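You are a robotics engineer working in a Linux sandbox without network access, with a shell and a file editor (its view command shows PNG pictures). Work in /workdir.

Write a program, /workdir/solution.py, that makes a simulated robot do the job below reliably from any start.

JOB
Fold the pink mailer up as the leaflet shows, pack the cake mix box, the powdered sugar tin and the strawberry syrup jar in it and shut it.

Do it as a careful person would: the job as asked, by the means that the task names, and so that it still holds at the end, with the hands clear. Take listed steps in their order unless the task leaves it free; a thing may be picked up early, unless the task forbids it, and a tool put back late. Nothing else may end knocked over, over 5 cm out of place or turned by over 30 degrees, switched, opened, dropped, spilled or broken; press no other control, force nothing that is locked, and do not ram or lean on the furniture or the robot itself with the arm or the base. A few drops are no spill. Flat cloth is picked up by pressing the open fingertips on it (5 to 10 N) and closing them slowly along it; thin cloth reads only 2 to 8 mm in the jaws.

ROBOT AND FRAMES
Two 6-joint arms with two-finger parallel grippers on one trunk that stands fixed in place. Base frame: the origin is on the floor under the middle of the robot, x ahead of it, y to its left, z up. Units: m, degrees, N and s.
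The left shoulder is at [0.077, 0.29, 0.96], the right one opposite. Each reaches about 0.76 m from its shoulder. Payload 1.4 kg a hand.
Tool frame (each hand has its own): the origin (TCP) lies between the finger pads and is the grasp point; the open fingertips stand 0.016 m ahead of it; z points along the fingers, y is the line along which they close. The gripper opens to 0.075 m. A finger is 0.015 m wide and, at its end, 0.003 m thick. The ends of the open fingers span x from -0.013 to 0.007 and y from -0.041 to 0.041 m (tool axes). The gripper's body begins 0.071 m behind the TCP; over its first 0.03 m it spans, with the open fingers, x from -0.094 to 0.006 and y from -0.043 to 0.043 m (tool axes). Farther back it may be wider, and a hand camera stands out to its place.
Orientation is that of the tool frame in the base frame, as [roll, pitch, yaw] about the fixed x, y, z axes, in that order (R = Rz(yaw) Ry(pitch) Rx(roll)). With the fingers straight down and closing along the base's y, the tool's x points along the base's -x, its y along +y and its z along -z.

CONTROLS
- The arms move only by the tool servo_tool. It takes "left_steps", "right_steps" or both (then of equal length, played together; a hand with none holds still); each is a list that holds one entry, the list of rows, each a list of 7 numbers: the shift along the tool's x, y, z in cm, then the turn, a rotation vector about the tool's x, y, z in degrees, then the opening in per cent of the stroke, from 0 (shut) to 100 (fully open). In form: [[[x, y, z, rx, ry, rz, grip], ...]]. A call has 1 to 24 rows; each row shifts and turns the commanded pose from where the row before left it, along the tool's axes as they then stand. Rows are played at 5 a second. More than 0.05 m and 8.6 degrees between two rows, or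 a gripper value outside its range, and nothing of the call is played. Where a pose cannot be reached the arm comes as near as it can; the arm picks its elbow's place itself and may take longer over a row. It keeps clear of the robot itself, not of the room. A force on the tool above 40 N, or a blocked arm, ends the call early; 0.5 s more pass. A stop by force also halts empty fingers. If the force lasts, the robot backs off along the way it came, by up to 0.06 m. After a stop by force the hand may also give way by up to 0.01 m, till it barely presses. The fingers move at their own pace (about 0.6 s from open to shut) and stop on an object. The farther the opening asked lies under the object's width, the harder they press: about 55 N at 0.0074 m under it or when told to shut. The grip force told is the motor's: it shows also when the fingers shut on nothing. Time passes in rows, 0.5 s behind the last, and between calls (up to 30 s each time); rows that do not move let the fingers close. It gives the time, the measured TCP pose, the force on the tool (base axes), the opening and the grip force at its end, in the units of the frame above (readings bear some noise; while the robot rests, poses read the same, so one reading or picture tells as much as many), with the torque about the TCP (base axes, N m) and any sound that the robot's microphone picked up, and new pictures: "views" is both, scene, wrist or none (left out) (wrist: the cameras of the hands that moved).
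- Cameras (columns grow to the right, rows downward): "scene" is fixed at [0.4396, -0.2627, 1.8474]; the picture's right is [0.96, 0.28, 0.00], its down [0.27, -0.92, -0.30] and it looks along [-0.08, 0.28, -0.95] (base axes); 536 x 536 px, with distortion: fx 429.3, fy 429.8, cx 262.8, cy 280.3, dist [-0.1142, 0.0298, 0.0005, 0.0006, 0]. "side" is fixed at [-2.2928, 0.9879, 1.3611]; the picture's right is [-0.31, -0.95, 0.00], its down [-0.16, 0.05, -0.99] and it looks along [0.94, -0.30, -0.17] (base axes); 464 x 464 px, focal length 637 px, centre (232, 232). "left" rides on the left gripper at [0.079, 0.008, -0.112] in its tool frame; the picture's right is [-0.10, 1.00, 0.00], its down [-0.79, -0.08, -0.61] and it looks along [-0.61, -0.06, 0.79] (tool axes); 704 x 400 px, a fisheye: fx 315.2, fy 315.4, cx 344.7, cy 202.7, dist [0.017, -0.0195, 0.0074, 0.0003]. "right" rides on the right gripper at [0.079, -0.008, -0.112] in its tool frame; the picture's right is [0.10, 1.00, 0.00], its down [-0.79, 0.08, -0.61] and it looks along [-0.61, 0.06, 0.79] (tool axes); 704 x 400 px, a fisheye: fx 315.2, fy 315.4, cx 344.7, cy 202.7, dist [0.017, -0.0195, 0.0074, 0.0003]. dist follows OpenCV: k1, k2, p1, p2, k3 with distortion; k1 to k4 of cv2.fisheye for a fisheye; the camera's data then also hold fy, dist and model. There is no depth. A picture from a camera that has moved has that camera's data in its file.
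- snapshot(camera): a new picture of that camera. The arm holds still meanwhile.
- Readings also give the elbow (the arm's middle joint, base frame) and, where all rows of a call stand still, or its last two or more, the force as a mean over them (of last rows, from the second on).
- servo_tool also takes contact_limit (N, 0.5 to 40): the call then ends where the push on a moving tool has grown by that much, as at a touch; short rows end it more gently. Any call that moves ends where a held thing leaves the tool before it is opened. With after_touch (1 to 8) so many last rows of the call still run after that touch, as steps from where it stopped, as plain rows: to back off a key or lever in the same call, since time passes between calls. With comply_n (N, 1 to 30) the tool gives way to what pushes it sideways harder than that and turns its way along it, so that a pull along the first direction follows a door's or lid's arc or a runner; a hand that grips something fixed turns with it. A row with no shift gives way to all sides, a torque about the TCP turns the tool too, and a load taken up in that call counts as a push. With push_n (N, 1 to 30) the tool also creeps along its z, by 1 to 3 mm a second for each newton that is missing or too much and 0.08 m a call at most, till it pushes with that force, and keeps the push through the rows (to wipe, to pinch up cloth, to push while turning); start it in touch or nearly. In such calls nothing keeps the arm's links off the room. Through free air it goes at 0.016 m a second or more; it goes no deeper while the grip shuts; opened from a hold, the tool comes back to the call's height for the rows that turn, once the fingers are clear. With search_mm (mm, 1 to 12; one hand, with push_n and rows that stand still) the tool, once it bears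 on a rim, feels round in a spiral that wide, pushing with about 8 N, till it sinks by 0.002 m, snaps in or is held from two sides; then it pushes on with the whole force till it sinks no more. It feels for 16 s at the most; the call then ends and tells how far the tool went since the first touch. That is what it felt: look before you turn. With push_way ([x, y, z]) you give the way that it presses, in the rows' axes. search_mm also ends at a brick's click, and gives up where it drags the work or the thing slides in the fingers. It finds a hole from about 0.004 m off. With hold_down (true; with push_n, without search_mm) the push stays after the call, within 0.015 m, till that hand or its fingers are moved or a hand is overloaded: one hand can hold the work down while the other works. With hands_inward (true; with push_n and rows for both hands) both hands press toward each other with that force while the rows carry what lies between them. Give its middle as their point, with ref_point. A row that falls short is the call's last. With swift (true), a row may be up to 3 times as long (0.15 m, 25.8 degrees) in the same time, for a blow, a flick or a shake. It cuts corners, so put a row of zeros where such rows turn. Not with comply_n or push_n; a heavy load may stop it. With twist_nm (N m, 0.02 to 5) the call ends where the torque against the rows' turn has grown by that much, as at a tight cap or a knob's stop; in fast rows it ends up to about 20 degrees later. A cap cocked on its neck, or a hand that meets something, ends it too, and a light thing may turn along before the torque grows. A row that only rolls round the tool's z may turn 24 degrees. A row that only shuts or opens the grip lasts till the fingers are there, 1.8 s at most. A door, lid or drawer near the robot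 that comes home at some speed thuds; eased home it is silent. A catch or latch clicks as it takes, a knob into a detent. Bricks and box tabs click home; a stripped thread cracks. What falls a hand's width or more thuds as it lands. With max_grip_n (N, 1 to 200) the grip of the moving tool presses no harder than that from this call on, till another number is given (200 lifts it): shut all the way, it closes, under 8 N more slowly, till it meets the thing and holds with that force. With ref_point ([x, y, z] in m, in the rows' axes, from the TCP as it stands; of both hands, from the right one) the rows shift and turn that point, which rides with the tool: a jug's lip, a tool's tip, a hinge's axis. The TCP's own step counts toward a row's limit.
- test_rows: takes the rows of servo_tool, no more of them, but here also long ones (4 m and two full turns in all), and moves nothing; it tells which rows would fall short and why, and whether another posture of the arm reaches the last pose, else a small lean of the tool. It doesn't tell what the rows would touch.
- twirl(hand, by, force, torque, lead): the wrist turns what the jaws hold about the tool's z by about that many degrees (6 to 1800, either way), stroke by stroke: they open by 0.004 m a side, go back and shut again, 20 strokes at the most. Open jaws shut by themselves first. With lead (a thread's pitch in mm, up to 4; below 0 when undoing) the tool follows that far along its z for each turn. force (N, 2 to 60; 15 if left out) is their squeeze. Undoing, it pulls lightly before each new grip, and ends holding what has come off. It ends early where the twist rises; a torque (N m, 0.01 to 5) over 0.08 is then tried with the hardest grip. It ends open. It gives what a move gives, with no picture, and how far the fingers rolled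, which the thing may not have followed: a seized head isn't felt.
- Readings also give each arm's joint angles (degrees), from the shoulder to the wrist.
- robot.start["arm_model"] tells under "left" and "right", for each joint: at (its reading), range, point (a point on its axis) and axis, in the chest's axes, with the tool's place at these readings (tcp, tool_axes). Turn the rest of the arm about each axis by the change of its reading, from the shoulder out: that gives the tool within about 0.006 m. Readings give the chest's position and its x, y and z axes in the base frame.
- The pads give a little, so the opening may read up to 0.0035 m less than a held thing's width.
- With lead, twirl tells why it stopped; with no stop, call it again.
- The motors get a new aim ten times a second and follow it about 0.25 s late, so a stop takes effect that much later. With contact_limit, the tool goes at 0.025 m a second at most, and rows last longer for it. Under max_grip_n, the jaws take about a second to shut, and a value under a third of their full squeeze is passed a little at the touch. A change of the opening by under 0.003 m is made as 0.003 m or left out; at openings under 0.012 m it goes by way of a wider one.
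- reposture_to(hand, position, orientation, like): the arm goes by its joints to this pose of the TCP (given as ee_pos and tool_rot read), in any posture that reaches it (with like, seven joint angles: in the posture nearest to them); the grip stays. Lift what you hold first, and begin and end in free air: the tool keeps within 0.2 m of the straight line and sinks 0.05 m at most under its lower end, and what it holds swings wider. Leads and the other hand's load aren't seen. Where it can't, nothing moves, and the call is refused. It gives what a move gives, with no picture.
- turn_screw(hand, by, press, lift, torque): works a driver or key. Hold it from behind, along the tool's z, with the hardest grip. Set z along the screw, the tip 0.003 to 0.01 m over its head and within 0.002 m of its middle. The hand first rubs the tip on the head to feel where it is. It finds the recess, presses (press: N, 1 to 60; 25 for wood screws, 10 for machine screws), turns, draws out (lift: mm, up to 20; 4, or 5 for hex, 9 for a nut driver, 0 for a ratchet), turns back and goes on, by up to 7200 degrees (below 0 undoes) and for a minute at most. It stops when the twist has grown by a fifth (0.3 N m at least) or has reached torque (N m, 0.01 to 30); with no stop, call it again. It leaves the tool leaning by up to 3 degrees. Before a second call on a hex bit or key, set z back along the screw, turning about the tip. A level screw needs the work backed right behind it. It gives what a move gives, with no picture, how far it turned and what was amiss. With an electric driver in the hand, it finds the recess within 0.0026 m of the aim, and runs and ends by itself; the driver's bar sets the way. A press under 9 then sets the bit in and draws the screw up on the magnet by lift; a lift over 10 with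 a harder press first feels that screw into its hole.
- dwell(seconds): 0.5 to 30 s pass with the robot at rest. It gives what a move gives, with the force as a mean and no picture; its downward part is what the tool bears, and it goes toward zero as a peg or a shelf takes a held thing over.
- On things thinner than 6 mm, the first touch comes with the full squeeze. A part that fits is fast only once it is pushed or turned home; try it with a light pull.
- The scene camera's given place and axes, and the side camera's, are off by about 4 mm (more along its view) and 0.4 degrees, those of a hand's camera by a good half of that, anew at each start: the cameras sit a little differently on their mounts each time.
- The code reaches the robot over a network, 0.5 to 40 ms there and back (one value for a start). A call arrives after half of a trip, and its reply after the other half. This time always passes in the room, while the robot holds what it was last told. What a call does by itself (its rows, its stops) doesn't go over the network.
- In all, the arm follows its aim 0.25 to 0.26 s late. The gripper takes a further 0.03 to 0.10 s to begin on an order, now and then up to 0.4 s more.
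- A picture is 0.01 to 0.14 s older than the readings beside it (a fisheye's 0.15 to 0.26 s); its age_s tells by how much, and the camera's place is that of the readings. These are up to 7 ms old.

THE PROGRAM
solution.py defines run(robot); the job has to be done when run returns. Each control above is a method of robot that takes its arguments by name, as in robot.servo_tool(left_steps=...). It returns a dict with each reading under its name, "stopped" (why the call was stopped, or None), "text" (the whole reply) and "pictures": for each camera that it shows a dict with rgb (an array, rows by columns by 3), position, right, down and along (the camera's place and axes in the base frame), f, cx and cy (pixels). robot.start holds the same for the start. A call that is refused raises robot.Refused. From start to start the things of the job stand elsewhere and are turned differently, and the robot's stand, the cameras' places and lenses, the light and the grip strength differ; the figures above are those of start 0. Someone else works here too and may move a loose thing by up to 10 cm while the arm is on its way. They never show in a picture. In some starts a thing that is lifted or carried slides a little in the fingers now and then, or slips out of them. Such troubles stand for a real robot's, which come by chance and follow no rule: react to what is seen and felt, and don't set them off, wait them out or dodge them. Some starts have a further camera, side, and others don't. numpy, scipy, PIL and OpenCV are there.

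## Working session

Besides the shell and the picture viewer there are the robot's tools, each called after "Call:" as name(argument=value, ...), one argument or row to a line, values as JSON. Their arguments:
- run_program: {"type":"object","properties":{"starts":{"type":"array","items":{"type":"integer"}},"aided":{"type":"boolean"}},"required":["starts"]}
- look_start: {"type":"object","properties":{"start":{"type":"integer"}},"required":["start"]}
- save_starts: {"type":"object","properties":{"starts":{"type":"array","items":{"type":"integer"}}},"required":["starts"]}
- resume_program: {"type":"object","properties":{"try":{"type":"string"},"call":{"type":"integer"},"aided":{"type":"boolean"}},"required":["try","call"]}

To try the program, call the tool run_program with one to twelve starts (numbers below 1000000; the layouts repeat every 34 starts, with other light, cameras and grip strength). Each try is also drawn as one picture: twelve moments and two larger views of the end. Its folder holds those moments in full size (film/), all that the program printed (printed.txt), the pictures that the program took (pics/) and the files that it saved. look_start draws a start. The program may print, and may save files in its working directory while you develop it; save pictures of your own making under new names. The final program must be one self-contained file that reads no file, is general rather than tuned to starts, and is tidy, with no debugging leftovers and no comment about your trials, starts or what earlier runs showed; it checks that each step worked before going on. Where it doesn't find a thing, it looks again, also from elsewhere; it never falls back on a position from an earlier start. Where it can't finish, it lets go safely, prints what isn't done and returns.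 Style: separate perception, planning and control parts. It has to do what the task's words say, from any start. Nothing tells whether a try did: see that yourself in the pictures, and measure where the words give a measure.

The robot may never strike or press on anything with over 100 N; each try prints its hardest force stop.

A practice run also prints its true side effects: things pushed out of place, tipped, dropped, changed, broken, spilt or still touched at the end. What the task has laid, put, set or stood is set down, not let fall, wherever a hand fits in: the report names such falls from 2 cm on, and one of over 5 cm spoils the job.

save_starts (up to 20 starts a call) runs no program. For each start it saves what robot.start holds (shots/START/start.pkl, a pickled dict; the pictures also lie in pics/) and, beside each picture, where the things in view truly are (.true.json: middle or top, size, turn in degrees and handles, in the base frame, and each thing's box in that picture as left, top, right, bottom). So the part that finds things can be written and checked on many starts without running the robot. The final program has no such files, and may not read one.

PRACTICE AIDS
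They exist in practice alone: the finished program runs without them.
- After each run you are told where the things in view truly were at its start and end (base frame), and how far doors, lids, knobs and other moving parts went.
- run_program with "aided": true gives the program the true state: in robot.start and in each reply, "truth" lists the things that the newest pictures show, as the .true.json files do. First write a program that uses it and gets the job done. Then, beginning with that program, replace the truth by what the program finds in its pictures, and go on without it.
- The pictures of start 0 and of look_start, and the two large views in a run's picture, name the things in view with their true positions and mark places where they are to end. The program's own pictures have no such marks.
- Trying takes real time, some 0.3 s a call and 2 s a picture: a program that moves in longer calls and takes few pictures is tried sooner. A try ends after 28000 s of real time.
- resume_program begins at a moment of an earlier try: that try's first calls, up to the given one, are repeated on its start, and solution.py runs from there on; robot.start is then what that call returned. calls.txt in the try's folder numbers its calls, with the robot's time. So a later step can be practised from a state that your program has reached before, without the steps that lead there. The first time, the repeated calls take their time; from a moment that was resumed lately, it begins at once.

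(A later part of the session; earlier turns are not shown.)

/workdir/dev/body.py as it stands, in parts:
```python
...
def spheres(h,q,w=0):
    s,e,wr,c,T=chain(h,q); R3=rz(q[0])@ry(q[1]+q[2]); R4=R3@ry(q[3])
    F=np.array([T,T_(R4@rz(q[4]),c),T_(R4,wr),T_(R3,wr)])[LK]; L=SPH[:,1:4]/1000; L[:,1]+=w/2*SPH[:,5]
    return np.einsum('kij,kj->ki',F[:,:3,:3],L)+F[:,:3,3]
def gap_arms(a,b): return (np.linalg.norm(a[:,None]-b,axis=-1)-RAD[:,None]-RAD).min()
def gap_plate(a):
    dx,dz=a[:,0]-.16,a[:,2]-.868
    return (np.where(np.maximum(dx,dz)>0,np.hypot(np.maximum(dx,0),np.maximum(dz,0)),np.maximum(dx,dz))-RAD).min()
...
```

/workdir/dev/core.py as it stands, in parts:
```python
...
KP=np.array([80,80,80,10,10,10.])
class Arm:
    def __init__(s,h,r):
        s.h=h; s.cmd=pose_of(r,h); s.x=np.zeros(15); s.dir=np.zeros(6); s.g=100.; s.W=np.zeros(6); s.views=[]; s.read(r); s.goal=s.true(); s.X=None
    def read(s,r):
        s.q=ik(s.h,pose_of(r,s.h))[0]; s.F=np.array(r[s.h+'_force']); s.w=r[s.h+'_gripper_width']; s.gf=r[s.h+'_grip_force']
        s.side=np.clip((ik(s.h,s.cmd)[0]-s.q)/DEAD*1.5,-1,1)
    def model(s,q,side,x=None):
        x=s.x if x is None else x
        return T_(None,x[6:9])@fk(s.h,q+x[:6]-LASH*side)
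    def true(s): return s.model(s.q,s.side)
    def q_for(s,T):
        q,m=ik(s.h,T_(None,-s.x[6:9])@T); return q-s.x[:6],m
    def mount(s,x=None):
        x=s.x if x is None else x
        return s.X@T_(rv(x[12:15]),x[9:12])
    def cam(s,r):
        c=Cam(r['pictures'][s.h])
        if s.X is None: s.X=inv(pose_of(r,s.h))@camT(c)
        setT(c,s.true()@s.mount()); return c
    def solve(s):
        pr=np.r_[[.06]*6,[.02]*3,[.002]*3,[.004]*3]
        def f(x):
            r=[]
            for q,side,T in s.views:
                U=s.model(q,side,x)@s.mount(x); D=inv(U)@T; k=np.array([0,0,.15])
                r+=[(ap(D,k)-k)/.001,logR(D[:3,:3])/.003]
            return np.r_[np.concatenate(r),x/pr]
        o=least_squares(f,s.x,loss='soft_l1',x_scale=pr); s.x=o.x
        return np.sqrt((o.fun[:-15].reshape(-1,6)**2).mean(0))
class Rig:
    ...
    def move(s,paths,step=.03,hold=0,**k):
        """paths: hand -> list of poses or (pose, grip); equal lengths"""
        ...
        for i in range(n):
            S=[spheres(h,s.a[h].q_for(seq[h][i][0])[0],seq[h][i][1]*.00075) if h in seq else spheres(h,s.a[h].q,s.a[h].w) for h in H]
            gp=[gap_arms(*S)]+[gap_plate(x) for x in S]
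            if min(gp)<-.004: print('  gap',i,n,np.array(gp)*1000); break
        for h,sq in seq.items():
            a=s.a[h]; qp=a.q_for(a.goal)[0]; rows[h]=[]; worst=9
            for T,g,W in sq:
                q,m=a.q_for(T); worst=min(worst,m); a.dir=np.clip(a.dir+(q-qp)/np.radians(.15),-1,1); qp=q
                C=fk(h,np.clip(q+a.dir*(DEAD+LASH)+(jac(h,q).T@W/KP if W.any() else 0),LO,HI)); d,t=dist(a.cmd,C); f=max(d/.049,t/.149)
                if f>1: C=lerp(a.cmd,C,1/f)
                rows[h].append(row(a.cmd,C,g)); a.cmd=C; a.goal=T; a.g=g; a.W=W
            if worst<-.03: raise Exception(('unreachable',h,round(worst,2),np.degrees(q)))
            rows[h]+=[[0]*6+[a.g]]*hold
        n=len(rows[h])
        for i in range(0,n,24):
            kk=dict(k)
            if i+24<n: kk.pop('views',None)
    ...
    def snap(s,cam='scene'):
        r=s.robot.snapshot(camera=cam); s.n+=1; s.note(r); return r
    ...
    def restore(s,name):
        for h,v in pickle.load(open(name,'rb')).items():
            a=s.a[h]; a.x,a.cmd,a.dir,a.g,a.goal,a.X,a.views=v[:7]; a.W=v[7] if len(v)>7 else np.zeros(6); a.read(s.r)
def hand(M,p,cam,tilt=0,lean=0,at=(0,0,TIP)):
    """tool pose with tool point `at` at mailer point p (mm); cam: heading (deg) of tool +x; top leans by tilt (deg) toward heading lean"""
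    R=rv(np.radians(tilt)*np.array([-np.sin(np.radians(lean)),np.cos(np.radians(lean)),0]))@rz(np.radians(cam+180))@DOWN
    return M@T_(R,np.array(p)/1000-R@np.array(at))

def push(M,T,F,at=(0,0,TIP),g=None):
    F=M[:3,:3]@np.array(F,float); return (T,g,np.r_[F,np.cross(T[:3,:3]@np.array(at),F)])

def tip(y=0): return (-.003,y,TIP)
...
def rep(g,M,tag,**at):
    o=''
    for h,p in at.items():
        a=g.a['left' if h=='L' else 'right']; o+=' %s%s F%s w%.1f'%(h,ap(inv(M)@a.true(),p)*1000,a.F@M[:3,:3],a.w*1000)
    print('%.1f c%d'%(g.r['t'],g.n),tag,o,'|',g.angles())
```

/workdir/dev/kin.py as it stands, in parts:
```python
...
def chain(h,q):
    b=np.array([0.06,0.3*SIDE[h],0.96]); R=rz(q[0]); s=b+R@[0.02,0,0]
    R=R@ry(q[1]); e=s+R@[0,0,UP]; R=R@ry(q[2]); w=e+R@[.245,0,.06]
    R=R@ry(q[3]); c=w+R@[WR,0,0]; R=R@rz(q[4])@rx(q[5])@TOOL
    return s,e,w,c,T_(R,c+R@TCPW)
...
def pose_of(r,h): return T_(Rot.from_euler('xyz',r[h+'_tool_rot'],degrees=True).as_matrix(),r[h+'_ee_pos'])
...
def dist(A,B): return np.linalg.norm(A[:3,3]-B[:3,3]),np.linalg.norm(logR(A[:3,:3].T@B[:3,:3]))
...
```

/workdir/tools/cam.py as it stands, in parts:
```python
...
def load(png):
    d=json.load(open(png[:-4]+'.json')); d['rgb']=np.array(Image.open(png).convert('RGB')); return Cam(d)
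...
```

```bash
cd /workdir; cat >> dev/core.py <<'E'
def H2(M,p,cam,lx=0,ly=0,at=(-.003,0,TIP)):
    """lean lx deg toward mailer +x, ly toward +y"""
    return hand(M,p,cam,np.hypot(lx,ly),np.degrees(np.arctan2(ly,lx)),at)
def chk(TL,wl,TR,wr):
    (ql,ml),(qr,mr)=ik('left',TL),ik('right',TR); a,b=spheres('left',ql,wl/1000),spheres('right',qr,wr/1000)
    return 'mL%.0f mR%.0f arms%.0f plate%.0f,%.0f'%(np.degrees(ml),np.degrees(mr),gap_arms(a,b)*1000,gap_plate(a)*1000,gap_plate(b)*1000)
E
python3 - <<'E'
import sys; sys.path.insert(0,'/workdir/dev')
from core import *
M=T_(rz(np.radians(-95)),[.3733,-.0212,.74])
print((inv(M)@H2(M,(0,0,0),0))[:3,:3])
for hx,hl,px,pl in [(-10,-40,35,0),(-10,-40,35,20),(-30,-45,35,20),(0,-45,20,30),(-40,-40,50,15)]:
    TL=H2(M,(hx,17,3),180,hl)
    print(hx,hl,px,pl,[chk(TL,75,H2(M,(px,y,z),0,pl,t,tip(-.0375)),75) for y,z,t in[(-145,0,-8),(-125,40,-20),(-66,60,-10)]])
E
```

```text
[[ 1. -0.  0.]
 [-0. -1.  0.]
 [ 0.  0. -1.]]
-10 -40 35 0 ['mL54 mR52 arms63 plate157,-56', 'mL54 mR51 arms61 plate157,-47', 'mL54 mR53 arms4 plate157,21']
-10 -40 35 20 ['mL54 mR30 arms74 plate157,-58', 'mL54 mR30 arms71 plate157,-49', 'mL54 mR41 arms17 plate157,19']
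-30 -45 35 20 ['mL48 mR30 arms69 plate160,-58', 'mL48 mR30 arms70 plate160,-49', 'mL48 mR41 arms22 plate160,19']
0 -45 20 30 ['mL50 mR24 arms73 plate157,-58', 'mL50 mR23 arms70 plate157,-48', 'mL50 mR34 arms13 plate157,19']
-40 -40 50 15 ['mL52 mR32 arms69 plate160,-59', 'mL52 mR31 arms68 plate160,-50', 'mL52 mR43 arms18 plate160,18']
```

```bash
cd /workdir; cat > solution.py <<'E'
import sys; sys.path.insert(0,'/workdir/dev')
from core import *
def run(robot):
    g=Rig(robot); g.restore('/workdir/dev/s29a.pkl'); M=T_(rz(np.radians(-95)),[.3733,-.0212,.74]); L,R=g.a['left'],g.a['right']
    g.move({'left':(hand(M,(-260,-50,150),-150),100),'right':(hand(M,(260,-50,150),-30),100)},hold=1); g.snap()
    B=tip(.0375); X=35
    Hd=lambda z:H2(M,(-25,17,z),180,-45)
    P=lambda y,z,t: H2(M,(X,y,z),0,20,-t,B)
    g.move({'left':[Hd(50),Hd(12)],'right':[P(-150,50,8),P(-148,10,8)]},hold=1); rep(g,M,'above',L=tip(),R=B)
    g.move({'left':[Hd(4),push(M,Hd(4),(0,0,-15),tip())],'right':[P(-147,2,8),push(M,P(-146,1,8),(0,0,-1.5),B)]},step=.005,hold=1); rep(g,M,'down',L=tip(),R=B)
    def arc(a,r,t,fr,ft=0,dz=0):
        c,s=np.cos(np.radians(a)),np.sin(np.radians(a))
        return push(M,P(-66.5-r*c,1.5+r*s+dz,t),(0,fr*c+ft*s,-fr*s+ft*c),B)
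    w=push(M,P(-139,1,8),(0,7,-1),B)
    g.move({'right':[w]},step=.004,hold=2); rep(g,M,'push',R=B)
    for a in (6,14,22,30,40):
        g.move({'right':[arc(a,73,8+a/4,7,1.5)]},step=.004); rep(g,M,'a%d'%a,R=B)
    g.move({'right':[P(-135,40,15),P(-150,12,15)]},step=.01,hold=2); rep(g,M,'rel',R=B)
E
```

```text
(no output)
```

Call:
resume_program(
  try="005_start29",
  call=7,
  aided=true,
)

```text
start 29: the program ran to its end; ended at 41 s after 11 calls; force stops 0; side effects: kit box is still touched; picture: runs/019_start29/film.png
truly, at the start (base frame, m): pink mailer middle [0.373, -0.021, 0.741], turned -95.0 degrees; cake mix box middle [0.547, -0.507, 0.766], turned -116.0 degrees; pink mailer inside top [0.377, -0.021, 0.743], turned -95.0 degrees; powdered sugar tin middle [0.475, -0.45, 0.766], turned -131.0 degrees; strawberry syrup jar middle [0.388, -0.436, 0.773], turned -119.0 degrees; pink mailer front wall middle [0.271, -0.012, 0.741], turned to 0.0 degrees (shut 90.0, open 0.0); pink mailer right front ear middle [0.261, -0.147, 0.741], turned to -0.0 degrees (shut 90.0, open 0.0); pink mailer right outer wall middle [0.361, -0.166, 0.741], turned to 0.0 degrees (shut 90.0, open 0.0); pink mailer left front ear middle [0.283, 0.122, 0.741], turned to -0.0 degrees (shut 90.0, open 0.0); pink mailer right wall top middle [0.358, -0.205, 0.741], turned to 0.0 degrees (shut 90.0, open 0.0); pink mailer left outer wall middle [0.385, 0.123, 0.741], turned to 0.0 degrees (shut 90.0, open 0.0); pink mailer back wall middle [0.476, -0.03, 0.741], turned to -0.0 degrees (shut 90.0, open 0.0); pink mailer right inner wall middle [0.355, -0.244, 0.741], turned to 0.0 degrees (shut 90.0, open 0.0); pink mailer right back ear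 middle [0.463, -0.164, 0.741], turned to 0.0 degrees (shut 90.0, open 0.0); pink mailer left wall top middle [0.389, 0.163, 0.741], turned to 0.0 degrees (shut 90.0, open 0.0); pink mailer left back ear middle [0.486, 0.105, 0.741], turned to 0.0 degrees (shut 90.0, open 0.0)
truly, at the end (base frame, m): pink mailer middle [0.376, -0.022, 0.741], turned -94.0 degrees; cake mix box middle [0.547, -0.507, 0.766], turned -116.0 degrees; pink mailer inside top [0.38, -0.023, 0.743], turned -94.0 degrees; powdered sugar tin middle [0.475, -0.45, 0.766], turned -131.0 degrees; strawberry syrup jar middle [0.388, -0.436, 0.773], turned -119.0 degrees; pink mailer front wall middle [0.274, -0.015, 0.742], turned to 0.0 degrees (shut 90.0, open 0.0); pink mailer right front ear middle [0.265, -0.15, 0.742], turned to 0.0 degrees (shut 90.0, open 0.0); pink mailer back wall middle [0.479, -0.03, 0.742], turned to 0.0 degrees (shut 90.0, open 0.0); pink mailer left outer wall middle [0.387, 0.122, 0.742], turned to 0.0 degrees (shut 90.0, open 0.0); pink mailer left back ear middle [0.488, 0.105, 0.742], turned to 0.0 degrees (shut 90.0, open 0.0); pink mailer left wall top middle [0.39, 0.162, 0.742], turned to -0.0 degrees (shut 90.0, open 0.0); pink mailer left front ear middle [0.285, 0.12, 0.742], turned to 0.0 degrees (shut 90.0, open 0.0); pink mailer right outer wall middle [0.366, -0.167, 0.742], turned to 0.0 degrees (shut 90.0, open 0.0); pink mailer left inner wall middle [0.393, 0.201, 0.742], turned to -0.0 degrees (shut 90.0, open 0.0); pink mailer right wall top middle [0.363, -0.207, 0.742], turned to 0.0 degrees (shut 90.0, open 0.0); pink mailer lid middle [0.58, -0.037, 0.742], turned to -0.0 degrees (shut 90.0, open 0.0)
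truly, parts that move: pink mailer front wall turns from 90 (shut) to 0 (open) degrees: 0 at the start, 0 to 9.1 on the way, 0 at the end; pink mailer right front ear turns from 90 (shut) to 0 (open) degrees: -0 at the start, -0 to -0 on the way, 0 at the end; pink mailer right outer wall turns from 90 (shut) to 0 (open) degrees: 0 at the start, 0 to 0 on the way, 0 at the end; pink mailer left front ear turns from 90 (shut) to 0 (open) degrees: -0 at the start, -0 to -0 on the way, 0 at the end; pink mailer right wall top turns from 90 (shut) to 0 (open) degrees: 0 at the start, 0 to 0 on the way, 0 at the end; pink mailer left outer wall turns from 90 (shut) to 0 (open) degrees: 0 at the start, 0 to 0 on the way, 0 at the end; pink mailer back wall turns from 90 (shut) to 0 (open) degrees: -0 at the start, -0 to -0 on the way, 0 at the end; pink mailer right inner wall turns from 90 (shut) to 0 (open) degrees: 0 at the start, 0 to 0 on the way, 0 at the end
```

```bash
cd /workdir; cat $(ls -d runs/* | tail -1)/log.txt
```

```text
  gap 8 11 [ -4.3 156.4  21.1]
28.0 c3 above  L[-25.3  12.3  11.3] F[0.2 0.7 1.2] w75.0 R[  36.9 -152.5    7.2] F[-0.3  0.2  1.3] w74.8 |  M[0.373, -0.021, 0.741] -95 t0
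30.6 c4 down  L[-23.8  10.6   4.8] F[-1.7 -0.5 19.2] w74.8 R[  35.3 -151.     3.8] F[ 2.3 -1.7 10.7] w74.8 |  M[0.374, -0.022, 0.741] -95 t0
  gap 0 3 [ -4.1 145.1  27. ]
32.1 c5 push  R[  34.6 -144.3    3.7] F[ 3.9 -8.6  9.4] w75.0 |  M[0.374, -0.022, 0.741] -95 t0
  gap 0 3 [ -6.5 145.1  31. ]
33.3 c6 a6  R[  35.8 -139.2    8.5] F[-0.6 -4.6 -1.1] w75.0 | fw=4 M[0.374, -0.022, 0.741] -95 t0
  gap 0 3 [-15.7 145.2  29.5]
34.5 c7 a14  R[  36.2 -138.2   14.7] F[ 0.2 -4.5 -2.7] w75.0 | fw=9 M[0.375, -0.022, 0.741] -95 t0
  gap 0 3 [-16.7 145.4  29.3]
35.6 c8 a22  R[  30.3 -103.3   34.4] F[-0.5  0.2 -1.5] w74.8 |  M[0.376, -0.022, 0.741] -94 t0
  gap 0 3 [ -7.3 145.9  30.5]
36.8 c9 a30  R[ 28.5 -95.5  44.8] F[-0.5  0.3  0.2] w74.8 |  M[0.376, -0.022, 0.741] -94 t0
38.1 c10 a40  R[ 33.7 -92.1  52.7] F[-0.4 -0.2 -0.4] w74.8 |  M[0.376, -0.022, 0.741] -94 t0
  gap 3 7 [ -4.7 145.9  23.6]
40.5 c11 rel  R[  38.1 -151.6    8.4] F[-0.2  0.4  1.1] w74.8 |  M[0.376, -0.022, 0.741] -94 t0
```

```bash
cd /workdir; cat > solution.py <<'E'
import sys; sys.path.insert(0,'/workdir/dev')
from core import *
def run(robot):
    g=Rig(robot); rng=np.random.default_rng(1); out=[]
    cmd={h:g.a[h].cmd for h in H}
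    def go(Q,n,hold=0):
        rows={}
        for h in H:
            q0=ik(h,cmd[h])[0]; rows[h]=[]
            for i in range(n):
                C=fk(h,q0+(Q[h]-q0)*(i+1)/n); rows[h].append(row(cmd[h],C,50)); cmd[h]=C
            rows[h]+=[[0]*6+[50]]*hold
        r=robot.servo_tool(**{h+'_steps':[rows[h]] for h in H})
        assert not r['stopped'] and 'short' not in r['text'],r['text']
        return r
    def rec(tag,r): out.append((tag,r['t'],{h:(ik(h,cmd[h])[0],ik(h,pose_of(r,h))[0],np.r_[r[h+'_force'],r[h+'_ft_torque']]) for h in H}))
    for it in range(14):
        Q={}
        for h in H:
            while 1:
                T=T_(rv(np.r_[rng.normal(0,.3,2),0])@rz(rng.uniform(-1,1))@DOWN,[rng.uniform(.28,.55),SIDE[h]*rng.uniform(.15,.3),rng.uniform(.84,.87)])
                q,m=ik(h,T)
                if m>.2 and gap_plate(spheres(h,q,.04))>.03: break
            Q[h]=q
        n=int(max(max(dist(cmd[h],fk(h,Q[h]))[0]/.03,np.abs(ik(h,cmd[h])[0]-Q[h]).sum()/.13) for h in H))+2
        if n>24: continue
        rec('big',go(Q,n)); rec('wait',robot.dwell(seconds=.6)); rec('wait',robot.dwell(seconds=1.5))
        for k in range(2):
            d={h:rng.choice([-1,1],6) for h in H}
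            Q={h:Q[h]+d[h]*np.radians(3) for h in H}; rec('med',go(Q,4)); rec('wait',robot.dwell(seconds=.6))
            for j in range(2):
                Q={h:Q[h]+d[h]*np.radians(.25) for h in H}; rec('small',go(Q,1))
    pickle.dump(out,open('jt.pkl','wb'))
E
```

```text
(no output)
```

Call:
run_program(
  starts=[29,4],
  aided=true,
)

```text
start 29: the program ran to its end; ended at 0 s after 0 calls; force stops 0; side effects: none; picture: runs/020_start29/film.png
truly, at the start (base frame, m): pink mailer middle [0.373, -0.021, 0.741], turned -95.0 degrees; cake mix box middle [0.547, -0.507, 0.766], turned -116.0 degrees; pink mailer inside top [0.377, -0.021, 0.743], turned -95.0 degrees; powdered sugar tin middle [0.475, -0.45, 0.766], turned -131.0 degrees; strawberry syrup jar middle [0.388, -0.436, 0.773], turned -119.0 degrees; pink mailer front wall middle [0.271, -0.012, 0.741], turned to 0.0 degrees (shut 90.0, open 0.0); pink mailer right front ear middle [0.261, -0.147, 0.741], turned to -0.0 degrees (shut 90.0, open 0.0); pink mailer right outer wall middle [0.361, -0.166, 0.741], turned to 0.0 degrees (shut 90.0, open 0.0); pink mailer left front ear middle [0.283, 0.122, 0.741], turned to -0.0 degrees (shut 90.0, open 0.0); pink mailer right wall top middle [0.358, -0.205, 0.741], turned to 0.0 degrees (shut 90.0, open 0.0); pink mailer left outer wall middle [0.385, 0.123, 0.741], turned to 0.0 degrees (shut 90.0, open 0.0); pink mailer back wall middle [0.476, -0.03, 0.741], turned to -0.0 degrees (shut 90.0, open 0.0); pink mailer right inner wall middle [0.355, -0.244, 0.741], turned to 0.0 degrees (shut 90.0, open 0.0); pink mailer right back ear middle [0.463, -0.164, 0.741], turned to 0.0 degrees (shut 90.0, open 0.0);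 pink mailer left wall top middle [0.389, 0.163, 0.741], turned to 0.0 degrees (shut 90.0, open 0.0); pink mailer left back ear middle [0.486, 0.105, 0.741], turned to 0.0 degrees (shut 90.0, open 0.0)
truly, at the end (base frame, m): pink mailer middle [0.373, -0.021, 0.741], turned -95.0 degrees; cake mix box middle [0.547, -0.507, 0.766], turned -116.0 degrees; pink mailer inside top [0.377, -0.021, 0.743], turned -95.0 degrees; powdered sugar tin middle [0.475, -0.45, 0.766], turned -131.0 degrees; strawberry syrup jar middle [0.388, -0.436, 0.773], turned -119.0 degrees; pink mailer front wall middle [0.271, -0.012, 0.741], turned to 0.0 degrees (shut 90.0, open 0.0); pink mailer right front ear middle [0.261, -0.147, 0.741], turned to -0.0 degrees (shut 90.0, open 0.0); pink mailer right outer wall middle [0.361, -0.166, 0.741], turned to 0.0 degrees (shut 90.0, open 0.0); pink mailer left front ear middle [0.283, 0.122, 0.741], turned to -0.0 degrees (shut 90.0, open 0.0); pink mailer right wall top middle [0.358, -0.205, 0.741], turned to 0.0 degrees (shut 90.0, open 0.0); pink mailer left outer wall middle [0.385, 0.123, 0.741], turned to 0.0 degrees (shut 90.0, open 0.0); pink mailer back wall middle [0.476, -0.03, 0.741], turned to -0.0 degrees (shut 90.0, open 0.0); pink mailer right inner wall middle [0.355, -0.244, 0.741], turned to 0.0 degrees (shut 90.0, open 0.0); pink mailer right back ear middle [0.463, -0.164, 0.741], turned to 0.0 degrees (shut 90.0, open 0.0); pink mailer left wall top middle [0.389, 0.163, 0.741], turned to 0.0 degrees (shut 90.0, open 0.0); pink mailer left back ear middle [0.486, 0.105, 0.741], turned to 0.0 degrees (shut 90.0, open 0.0)
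truly, parts that move: pink mailer front wall turns from 90 (shut) to 0 (open) degrees: 0 at the start, 0 to 0 on the way, 0 at the end; pink mailer right front ear turns from 90 (shut) to 0 (open) degrees: -0 at the start, -0 to -0 on the way, -0 at the end; pink mailer right outer wall turns from 90 (shut) to 0 (open) degrees: 0 at the start, 0 to 0 on the way, 0 at the end; pink mailer left front ear turns from 90 (shut) to 0 (open) degrees: -0 at the start, -0 to -0 on the way, -0 at the end; pink mailer right wall top turns from 90 (shut) to 0 (open) degrees: 0 at the start, 0 to 0 on the way, 0 at the end; pink mailer left outer wall turns from 90 (shut) to 0 (open) degrees: 0 at the start, 0 to 0 on the way, 0 at the end; pink mailer back wall turns from 90 (shut) to 0 (open) degrees: -0 at the start, -0 to -0 on the way, -0 at the end; pink mailer right inner wall turns from 90 (shut) to 0 (open) degrees: 0 at the start, 0 to 0 on the way, 0 at the end

start 4: the program ran to its end; ended at 166 s after 121 calls; force stops 0; side effects: none; picture: runs/020_start4/film.png
truly, at the start (base frame, m): pink mailer middle [0.375, 0.139, 0.741], turned -79.0 degrees; cake mix box middle [0.644, -0.194, 0.766], turned -167.0 degrees; pink mailer inside top [0.379, 0.14, 0.743], turned -79.0 degrees; powdered sugar tin middle [0.644, -0.102, 0.766], turned 178.0 degrees; strawberry syrup jar middle [0.6, -0.026, 0.773], turned -170.0 degrees; pink mailer front wall middle [0.274, 0.119, 0.741], turned to 0.0 degrees (shut 90.0, open 0.0); pink mailer right inner wall middle [0.419, -0.081, 0.741], turned to 0.0 degrees (shut 90.0, open 0.0); pink mailer right front ear middle [0.302, -0.014, 0.741], turned to -0.0 degrees (shut 90.0, open 0.0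); pink mailer right wall top middle [0.411, -0.042, 0.741], turned to 0.0 degrees (shut 90.0, open 0.0); pink mailer left front ear middle [0.249, 0.251, 0.741], turned to -0.0 degrees (shut 90.0, open 0.0); pink mailer right outer wall middle [0.403, -0.003, 0.741], turned to 0.0 degrees (shut 90.0, open 0.0); pink mailer left outer wall middle [0.346, 0.281, 0.741], turned to 0.0 degrees (shut 90.0, open 0.0); pink mailer back wall middle [0.476, 0.159, 0.741], turned to -0.0 degrees (shut 90.0, open 0.0); pink mailer left wall top middle [0.339, 0.32, 0.741], turned to 0.0 degrees (shut 90.0, open 0.0); pink mailer right back ear middle [0.501, 0.026, 0.741], turned to 0.0 degrees (shut 90.0, open 0.0); pink mailer left back ear middle [0.448, 0.291, 0.741], turned to 0.0 degrees (shut 90.0, open 0.0)
truly, at the end (base frame, m): pink mailer middle [0.375, 0.139, 0.741], turned -79.0 degrees; cake mix box middle [0.644, -0.194, 0.766], turned -167.0 degrees; pink mailer inside top [0.379, 0.14, 0.743], turned -79.0 degrees; powdered sugar tin middle [0.644, -0.102, 0.766], turned 178.0 degrees; strawberry syrup jar middle [0.6, -0.026, 0.773], turned -170.0 degrees; pink mailer left outer wall middle [0.346, 0.281, 0.741], turned to 0.0 degrees (shut 90.0, open 0.0); pink mailer left back ear middle [0.448, 0.291, 0.741], turned to 0.0 degrees (shut 90.0, open 0.0); pink mailer left wall top middle [0.339, 0.32, 0.741], turned to 0.0 degrees (shut 90.0, open 0.0); pink mailer left inner wall middle [0.331, 0.359, 0.741], turned to 0.0 degrees (shut 90.0, open 0.0); pink mailer left front ear middle [0.249, 0.251, 0.741], turned to -0.0 degrees (shut 90.0, open 0.0); pink mailer back wall middle [0.476, 0.159, 0.741], turned to -0.0 degrees (shut 90.0, open 0.0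); pink mailer left lid wing middle [0.552, 0.301, 0.741], turned to 0.0 degrees (shut 90.0, open 0.0); pink mailer front wall middle [0.274, 0.119, 0.741], turned to 0.0 degrees (shut 90.0, open 0.0); pink mailer right inner wall middle [0.419, -0.081, 0.741], turned to 0.0 degrees (shut 90.0, open 0.0); pink mailer lid middle [0.575, 0.179, 0.741], turned to 0.0 degrees (shut 90.0, open 0.0); pink mailer right wall top middle [0.411, -0.042, 0.741], turned to 0.0 degrees (shut 90.0, open 0.0)
truly, parts that move: pink mailer front wall turns from 90 (shut) to 0 (open) degrees: 0 at the start, 0 to 0 on the way, 0 at the end; pink mailer right inner wall turns from 90 (shut) to 0 (open) degrees: 0 at the start, 0 to 0 on the way, 0 at the end; pink mailer right front ear turns from 90 (shut) to 0 (open) degrees: -0 at the start, -0 to -0 on the way, -0 at the end; pink mailer right wall top turns from 90 (shut) to 0 (open) degrees: 0 at the start, 0 to 0 on the way, 0 at the end; pink mailer left front ear turns from 90 (shut) to 0 (open) degrees: -0 at the start, -0 to -0 on the way, -0 at the end; pink mailer right outer wall turns from 90 (shut) to 0 (open) degrees: 0 at the start, 0 to 0 on the way, 0 at the end; pink mailer left outer wall turns from 90 (shut) to 0 (open) degrees: 0 at the start, 0 to 0 on the way, 0 at the end; pink mailer back wall turns from 90 (shut) to 0 (open) degrees: -0 at the start, -0 to -0 on the way, -0 at the end
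```

```bash
cd /workdir; python3 - <<'E'
import sys,glob; sys.path.insert(0,'/workdir/dev')
from core import *
np.set_printoptions(precision=2)
o=pickle.load(open(glob.glob('runs/020_start29/jt.pkl')[0],'rb')); p=None
for tag,t,d in o[:22]:
    c,q,W=d['right']
    print('%5s %.1f'%(tag,t),np.degrees(c-q),np.degrees(q-p) if p is not None else '',np.degrees(jac('right',q).T@W/KP)); p=q
E
```

```text
(no output)
```

```bash
cd /workdir; python3 - <<'E'
import sys,glob; sys.path.insert(0,'/workdir/dev')
from core import *
np.set_printoptions(precision=2)
o=pickle.load(open('runs/020_start4/jt.pkl','rb')); p=None
for tag,t,d in o[:22]:
    c,q,W=d['right']
    print('%5s %.1f'%(tag,t),np.degrees(c-q),np.degrees(q-p) if p is not None and tag!='big' else '',np.degrees(jac('right',q).T@W/KP)); p=q
E
```

```text
  big 3.8 [ 0.39  1.05  0.97 -0.93 -1.17  1.09]  [ 0.25 -0.14 -0.21 -0.81  1.04 -0.06]
 wait 4.9 [ 0.22  1.06  0.92 -0.81 -0.76  0.69] [ 0.16 -0.01  0.05 -0.11 -0.41  0.4 ] [ 0.18 -0.28 -0.32 -0.96  0.66  0.1 ]
 wait 6.9 [ 0.19  1.01  0.92 -0.84 -0.69  0.63] [ 0.04  0.05  0.    0.03 -0.07  0.06] [-0.19 -0.2  -0.22 -0.56 -0.48 -0.14]
  med 8.3 [-0.18 -1.73 -1.13 -0.53 -1.11  1.18] [-2.63 -0.26 -0.95 -3.31 -2.58  2.45] [ 0.23  0.35  0.05 -1.28  1.05  0.22]
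 wait 9.4 [-0.17 -1.63 -1.06 -0.44 -1.01  0.83] [-0.01 -0.1  -0.07 -0.09 -0.1   0.35] [ 0.01  0.04 -0.2  -1.67  0.03 -0.01]
small 10.2 [-0.22 -1.79 -1.18 -0.54 -1.09  0.93] [-0.2  -0.09 -0.14 -0.15 -0.17  0.14] [ 0.04  0.38  0.2  -0.27  0.25 -0.16]
small 10.9 [-0.37 -1.88 -1.29 -0.57 -0.8   0.83] [-0.1  -0.17 -0.14 -0.22 -0.54  0.35] [ 0.37  0.46  0.21 -0.51  1.47  0.11]
  med 12.2 [ 0.34 -1.81  0.69 -0.79 -1.08  0.79] [ 2.29 -3.06  1.03 -2.78 -2.71  3.04] [-0.11 -0.27 -0.72 -4.19 -0.54  0.28]
 wait 13.3 [ 0.32 -1.8   0.67 -0.69 -0.91  0.7 ] [ 0.01 -0.02  0.02 -0.1  -0.17  0.09] [ 0.22 -0.14 -0.54 -3.31  0.71  0.39]
small 14.1 [ 0.23 -1.7   0.4  -0.53 -0.86  0.67] [ 0.35 -0.35  0.52 -0.4  -0.3   0.28] [-0.08 -0.04 -0.46 -3.13 -0.4   0.05]
small 14.8 [ 0.4  -1.93  0.69 -0.69 -0.99  0.79] [ 0.08 -0.02 -0.04 -0.09 -0.12  0.13] [ 0.25 -0.1  -0.56 -3.65  0.65  0.48]
  big 18.3 [-0.21  1.03 -0.65  0.54  0.79 -1.95]  [-0.24  0.12  0.53  3.24 -0.57  0.37]
 wait 19.4 [-0.19  0.99 -0.57  0.46  0.61 -0.83] [-0.02  0.04 -0.08  0.08  0.19 -1.12] [-0.17  0.38  0.66  2.96 -0.09  0.18]
 wait 21.4 [-0.16  0.94 -0.57  0.51  0.61 -0.79] [-0.04  0.05 -0.   -0.05 -0.   -0.04] [-0.16  0.27  0.64  3.39 -0.27  0.24]
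  med 22.8 [ 0.14  1.11  0.73 -0.74  0.98  0.67] [ 2.7   2.83  1.7  -1.75  2.63  1.54] [ 0.05 -0.17 -0.03  0.84 -0.36 -0.21]
 wait 23.9 [ 0.15  1.08  0.76 -0.46  0.88  0.59] [-0.01  0.04 -0.03 -0.28  0.1   0.09] [-0.23 -0.2  -0.19 -0.31 -1.26 -0.28]
small 24.6 [ 0.32  1.25  0.93 -0.7   0.74  0.64] [ 0.08  0.08  0.08 -0.01  0.4   0.2 ] [-0.14 -0.02 -0.09 -0.46 -0.64 -0.27]
small 25.4 [ 0.18  1.47  0.4  -0.44  0.83  0.58] [ 0.39  0.03  0.78 -0.52  0.16  0.31] [ 0.03 -0.13 -0.14 -0.17 -0.24 -0.12]
  med 26.7 [ 0.47  0.92  1.25  0.44 -1.18 -1.08] [ 2.71  3.54  2.16  2.12 -0.99 -1.34] [-0.31 -0.07  0.06  0.77 -1.04 -0.17]
 wait 27.9 [ 0.47  0.89  1.24  0.32 -1.07 -0.9 ] [ 0.    0.03  0.01  0.12 -0.11 -0.18] [-0.   -0.22 -0.24 -0.51 -0.09  0.04]
small 28.6 [ 0.36  1.09  0.93  0.48 -0.99 -0.87] [ 0.36  0.05  0.56  0.09 -0.33 -0.28] [-0.17 -0.19 -0.03  0.64 -0.8   0.02]
small 29.3 [ 0.44  1.29  0.92  0.66 -0.89 -0.72] [ 0.17  0.05  0.25  0.07 -0.36 -0.39] [-0.25 -0.2  -0.01  1.01 -1.02 -0.01]
```

```bash
cd /workdir; python3 - <<'E'
import sys,glob; sys.path.insert(0,'/workdir/dev')
from core import *
np.set_printoptions(precision=2)
o=pickle.load(open('runs/020_start4/jt.pkl','rb'))
def grav(h,q):
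    def U(q):
        s,e,w,c,T=chain(h,q); return 9.8*(1.5*(s+e)[2]/2+1.0*(e+w)[2]/2+.47*w[2]+.4*c[2]+.7*ap(T,[-.04,0,-.1])[2])
    return np.array([(U(q+np.eye(6)[j]*1e-4)-U(q))/1e-4 for j in range(6)])
for h in H:
  E=[];G=[];Q=[];K=[];Wj=[]
  for i,(tag,t,d) in enumerate(o):
    if tag=='wait' and o[i-1][0]=='med' or tag=='small':
        c,q,W=d[h]; E.append(np.degrees(c-q)); G.append(grav(h,q)); Q.append(q); K.append(tag=='small'); Wj.append(np.degrees(jac(h,q).T@W/KP))
  E,G,Q,K,Wj=map(np.array,(E,G,Q,K,Wj))
  for j in range(6):
    d=np.sign(E[:,j]); A=np.c_[d,d*np.abs(G[:,j]),G[:,j],np.ones(len(d))]; x=np.linalg.solve(A.T@A+np.eye(4)*.05,A.T@E[:,j]); r=E[:,j]-A@x
    B=A[:,[0,3]]; y=np.linalg.lstsq(B,E[:,j],rcond=None)[0]
    print(h,j,x,'rms %.2f %.2f'%(r[~K].std(),r[K].std()),'simple',y,'%.2f'%(E[:,j]-B@y).std(),'G',G[:,j].min().round(1),G[:,j].max().round(1),'W~d',np.linalg.lstsq(B,Wj[:,j],rcond=None)[0])
E
```

```text
left 0 [0.43 0.   0.   0.04] rms 0.12 0.11 simple [0.43 0.04] 0.11 G 0.0 0.0 W~d [-0.04  0.01]
left 1 [ 0.49  0.1   0.02 -0.03] rms 0.18 0.16 simple [ 1.27 -0.16] 0.27 G -11.3 -4.7 W~d [-0.02  0.1 ]
left 2 [ 1.6  -0.16  0.14  0.4 ] rms 0.30 0.18 simple [ 0.89 -0.24] 0.24 G -5.3 -3.9 W~d [-0.34 -0.05]
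left 3 [ 0.76  0.27 -0.04 -0.01] rms 0.20 0.16 simple [ 0.81 -0.02] 0.18 G -0.5 0.3 W~d [0.23 0.32]
left 4 [ 0.78  0.46  1.23 -0.04] rms 0.13 0.12 simple [ 0.82 -0.05] 0.18 G -0.2 0.1 W~d [-0.04 -0.02]
left 5 [ 0.77 -0.02 -0.02  0.09] rms 0.17 0.15 simple [0.77 0.09] 0.16 G -0.0 0.0 W~d [-0.18  0.1 ]
right 0 [ 0.35  0.    0.   -0.02] rms 0.12 0.11 simple [ 0.35 -0.02] 0.11 G 0.0 0.0 W~d [-0.06  0.01]
right 1 [ 0.58  0.09 -0.01 -0.26] rms 0.24 0.21 simple [ 1.42 -0.2 ] 0.24 G -9.9 -6.5 W~d [-0.11 -0.08]
right 2 [-0.    0.19 -0.   -0.19] rms 0.24 0.25 simple [ 0.87 -0.21] 0.26 G -5.2 -3.7 W~d [-0.22 -0.08]
right 3 [0.65 0.52 0.03 0.01] rms 0.17 0.21 simple [0.82 0.06] 0.22 G -0.4 0.6 W~d [-0.02 -1.22]
right 4 [ 0.83  0.55  0.86 -0.02] rms 0.11 0.11 simple [ 0.93 -0.03] 0.17 G -0.1 0.3 W~d [-0.27  0.  ]
right 5 [ 0.82  0.21 -0.09 -0.06] rms 0.15 0.13 simple [ 0.82 -0.06] 0.14 G -0.0 0.0 W~d [-0.1   0.03]
```

```bash
cd /workdir
python3 - <<'E'
s=open('/workdir/dev/core.py').read()
s=s.replace("C=fk(h,np.clip(q+a.dir*(DEAD+LASH)+(jac(h,q).T@W/KP if W.any() else 0),LO,HI))","C=fk(h,np.clip(q+a.dir*(dead(h,q,W)+LASH)+BIAS+(jac(h,q).T@W/KP if W.any() else 0),LO,HI))")
s=s.replace("class Arm:","""BIAS=np.radians([0,-.18,-.22,0,0,0])
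def dead(h,q,W):
    s,e,w,c,T=chain(h,q); r=lambda p:(p-s)[:2]@[np.cos(q[0]),np.sin(q[0])]
    g=9.8*(1.25*r(e)+.97*r(w)+.4*r(c)+.7*r(ap(T,[-.04,0,-.1])))
    if W.any(): g-=(jac(h,q).T@W)[1]
    return np.radians([.39,.53+.097*abs(g),.88,.78,.87,.8])
class Arm:""")
open('/workdir/dev/core.py','w').write(s)
E
cat > solution.py <<'E'
import sys; sys.path.insert(0,'/workdir/dev')
from core import *
def run(robot):
    g=Rig(robot); g.restore('/workdir/dev/s29a.pkl'); M=T_(rz(np.radians(-95)),[.3733,-.0212,.74]); L,R=g.a['left'],g.a['right']
    g.move({'left':(hand(M,(-260,-50,150),-150),100),'right':(hand(M,(260,-50,150),-30),100)},hold=1); g.snap()
    w=.0375; A,B=tip(-w),tip(w)
    P=lambda y,z,t: H2(M,(40,y,z),0,0,t,A)
    g.move({'right':[P(-69,60,-2),P(-69,14,-2)]},hold=3); rep(g,M,'above',R=B)
    g.move({'right':[P(-69,3,-2),push(M,P(-69,3,-2),(0,0,-12),tip(-.01))]},step=.005,hold=1); rep(g,M,'down',R=A); rep(g,M,'down',R=B)
    g.move({'right':[push(M,P(-69,3,-2),(0,0,-20),tip(-.025))]})
    R.g=0; g.move({'right':[push(M,P(-69,3,-2),(0,0,-20),tip(-.025))]},hold=6,max_grip_n=12); w=R.w/2; A,B=tip(-w),tip(w); rep(g,M,'shut',R=B); print(R.gf)
    y=ap(inv(M)@R.true(),A)[1]*1000
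    for t in (5,12,20,27,33):
        g.move({'right':[push(M,P(y,3,t),(0,0,-20),tip(-w-.012))]},step=.008,hold=0); rep(g,M,'t%d'%t,R=B)
    g.move({'right':[push(M,P(y,3,12),(0,0,-20),A)]},step=.02); rep(g,M,'back',R=B)
    R.g=100; g.move({'right':[push(M,P(y,3,12),(0,0,-10),A)]},hold=3); rep(g,M,'open',R=B)
    g.move({'right':[P(y,80,5)]},step=.02,hold=3); rep(g,M,'up',R=B)
E
```

```text
(no output)
```

Call:
resume_program(
  try="005_start29",
  call=7,
  aided=true,
)

```text
start 29: the program ran to its end; ended at 51 s after 14 calls; force stops 0; side effects: none; picture: runs/021_start29/film.png
truly, at the start (base frame, m): pink mailer middle [0.373, -0.021, 0.741], turned -95.0 degrees; cake mix box middle [0.547, -0.507, 0.766], turned -116.0 degrees; pink mailer inside top [0.377, -0.021, 0.743], turned -95.0 degrees; powdered sugar tin middle [0.475, -0.45, 0.766], turned -131.0 degrees; strawberry syrup jar middle [0.388, -0.436, 0.773], turned -119.0 degrees; pink mailer front wall middle [0.271, -0.012, 0.741], turned to 0.0 degrees (shut 90.0, open 0.0); pink mailer right front ear middle [0.261, -0.147, 0.741], turned to -0.0 degrees (shut 90.0, open 0.0); pink mailer right outer wall middle [0.361, -0.166, 0.741], turned to 0.0 degrees (shut 90.0, open 0.0); pink mailer left front ear middle [0.283, 0.122, 0.741], turned to -0.0 degrees (shut 90.0, open 0.0); pink mailer right wall top middle [0.358, -0.205, 0.741], turned to 0.0 degrees (shut 90.0, open 0.0); pink mailer left outer wall middle [0.385, 0.123, 0.741], turned to 0.0 degrees (shut 90.0, open 0.0); pink mailer back wall middle [0.476, -0.03, 0.741], turned to -0.0 degrees (shut 90.0, open 0.0); pink mailer right inner wall middle [0.355, -0.244, 0.741], turned to 0.0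 degrees (shut 90.0, open 0.0); pink mailer right back ear middle [0.463, -0.164, 0.741], turned to 0.0 degrees (shut 90.0, open 0.0); pink mailer left wall top middle [0.389, 0.163, 0.741], turned to 0.0 degrees (shut 90.0, open 0.0); pink mailer left back ear middle [0.486, 0.105, 0.741], turned to 0.0 degrees (shut 90.0, open 0.0)
truly, at the end (base frame, m): pink mailer middle [0.371, -0.021, 0.742], turned -95.0 degrees; cake mix box middle [0.547, -0.507, 0.766], turned -116.0 degrees; pink mailer inside top [0.375, -0.021, 0.743], turned -95.0 degrees; powdered sugar tin middle [0.475, -0.45, 0.766], turned -131.0 degrees; strawberry syrup jar middle [0.388, -0.436, 0.773], turned -119.0 degrees; pink mailer front wall middle [0.269, -0.012, 0.747], turned to 8.7 degrees (shut 90.0, open 0.0); pink mailer right front ear middle [0.258, -0.147, 0.747], turned to 0.0 degrees (shut 90.0, open 0.0); pink mailer right outer wall middle [0.359, -0.165, 0.742], turned to 0.0 degrees (shut 90.0, open 0.0); pink mailer left inner wall middle [0.39, 0.203, 0.742], turned to -0.0 degrees (shut 90.0, open 0.0); pink mailer left wall top middle [0.387, 0.163, 0.742], turned to -0.0 degrees (shut 90.0, open 0.0); pink mailer right wall top middle [0.355, -0.205, 0.742], turned to 0.0 degrees (shut 90.0, open 0.0); pink mailer left front ear middle [0.281, 0.122, 0.747], turned to 0.0 degrees (shut 90.0, open 0.0); pink mailer left outer wall middle [0.383, 0.124, 0.742], turned to 0.0 degrees (shut 90.0, open 0.0); pink mailer right inner wall middle [0.352, -0.244, 0.742], turned to 0.0 degrees (shut 90.0, open 0.0); pink mailer back wall middle [0.474, -0.03, 0.742], turned to -0.0 degrees (shut 90.0, open 0.0); pink mailer right back ear middle [0.461, -0.164, 0.742],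 turned to 0.0 degrees (shut 90.0, open 0.0)
truly, parts that move: pink mailer front wall turns from 90 (shut) to 0 (open) degrees: 0 at the start, 0 to 33.7 on the way, 8.7 at the end; pink mailer right front ear turns from 90 (shut) to 0 (open) degrees: -0 at the start, -0 to -0 on the way, 0 at the end; pink mailer right outer wall turns from 90 (shut) to 0 (open) degrees: 0 at the start, 0 to 0 on the way, 0 at the end; pink mailer left front ear turns from 90 (shut) to 0 (open) degrees: -0 at the start, -0 to -0 on the way, 0 at the end; pink mailer right wall top turns from 90 (shut) to 0 (open) degrees: 0 at the start, 0 to 0 on the way, 0 at the end; pink mailer left outer wall turns from 90 (shut) to 0 (open) degrees: 0 at the start, 0 to 0 on the way, 0 at the end; pink mailer back wall turns from 90 (shut) to 0 (open) degrees: -0 at the start, -0 to -0 on the way, -0 at the end; pink mailer right inner wall turns from 90 (shut) to 0 (open) degrees: 0 at the start, 0 to 0 on the way, 0 at the end
```

```bash
cd /workdir; cat $(ls -d runs/* | tail -1)/log.txt
```

```text
28.4 c3 above  R[  40.3 -148.4   11.5] F[-0.   0.3  1.2] w74.8 |  M[0.373, -0.021, 0.741] -95 t0
30.8 c4 down  R[ 39.4 -72.8   3.3] F[-0.3 -1.4 16.6] w74.8 |  M[0.373, -0.021, 0.742] -95 t0
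30.8 c4 down  R[  39.4 -147.8    0.9] F[-0.3 -1.4 16.6] w74.8 |  M[0.373, -0.021, 0.742] -95 t0
38.9 c6 shut  R[  39.6 -144.2    0.8] F[ 0.8 -0.3 23.9] w67.8 |  M[0.371, -0.021, 0.742] -95 t0
8.2
40.2 c7 t5  R[  39.6 -144.1    9. ] F[ 0.2 -1.7 20.4] w67.8 | fw=6 M[0.371, -0.021, 0.742] -95 t0
41.6 c8 t12  R[  39.4 -143.    17.4] F[ 1.4 -2.5 20.2] w67.8 | fw=13 M[0.371, -0.021, 0.742] -95 t0
43.0 c9 t20  R[  39.  -139.6   27.1] F[ 0.  -2.7 21. ] w67.8 | fw=21 M[0.371, -0.021, 0.742] -95 t0
44.3 c10 t27  R[  38.8 -135.6   35.2] F[ 0.5 -2.8 22.2] w67.5 | fw=28 M[0.371, -0.021, 0.741] -95 t0
45.5 c11 t33  R[  38.2 -132.3   41.6] F[ 1.  -2.3 22.3] w67.5 | fw=34 M[0.371, -0.021, 0.741] -95 t0
46.9 c12 back  R[  39.2 -142.1   18.2] F[-1.5 -0.1 19.7] w67.8 | fw=13 M[0.371, -0.021, 0.742] -95 t0
49.1 c13 open  R[  38.7 -145.4   19.4] F[-2.1  0.5 10.2] w74.4 | fw=8 M[0.371, -0.021, 0.742] -95 t0
51.2 c14 up  R[  41.  -144.1   90.6] F[ 0.8  0.1 -0.9] w74.8 | fw=9 M[0.371, -0.021, 0.742] -95 t0
```

```bash
cd /workdir
python3 - <<'E'
import sys,glob; sys.path.insert(0,'/workdir/dev')
from core import *
np.set_printoptions(precision=2)
for r in ('021','019'):
  for t,d,hold in pickle.load(open(glob.glob('runs/%s*/jl.pkl'%r)[0],'rb'))[:2]:
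    for h in H:
        c,q,dr,F,mv=d[h]
        if mv: print(t,h,np.degrees(c-q),dr,'err',np.degrees(q-(c-dr*dead(h,q,np.zeros(6))-BIAS)))
E
```

```text
25.0 left [ 0.19 -1.1   0.56  1.04  0.85  0.81] [ 1. -1.  1.  1.  1.  1.] err [ 0.2  -0.23  0.1  -0.26  0.02 -0.01]
25.0 right [ 0.15  1.03 -1.41  0.95  0.79 -0.72] [-1.  1. -1.  1.  1. -1.] err [-0.54 -0.12  0.31 -0.17  0.08 -0.08]
28.4 right [ 0.04  1.3   0.42 -1.03 -1.    0.38] [ 1.  1.  1. -1. -1.  1.] err [ 0.35 -0.11  0.24  0.25  0.13  0.42]
25.0 left [ 0.18 -1.09  0.73  0.87  1.    0.83] [ 1. -1.  1.  1.  1.  1.] err [ 0.21 -0.24 -0.07 -0.09 -0.13 -0.03]
25.0 right [ 0.08  1.14 -1.5   0.98  0.83 -0.84] [-1.  1. -1.  1.  1. -1.] err [-0.47 -0.24  0.4  -0.2   0.04  0.04]
28.0 left [-0.11  1.49  0.47 -1.44 -1.26  0.89] [-1.  1.  1. -1. -1.  1.] err [-0.28 -0.25  0.19  0.66  0.39 -0.09]
28.0 right [-0.55  0.63  0.91 -1.37 -0.39 -0.77] [-1.    1.    1.   -1.    0.03 -1.  ] err [ 0.16  0.36 -0.25  0.59  0.41 -0.03]
```

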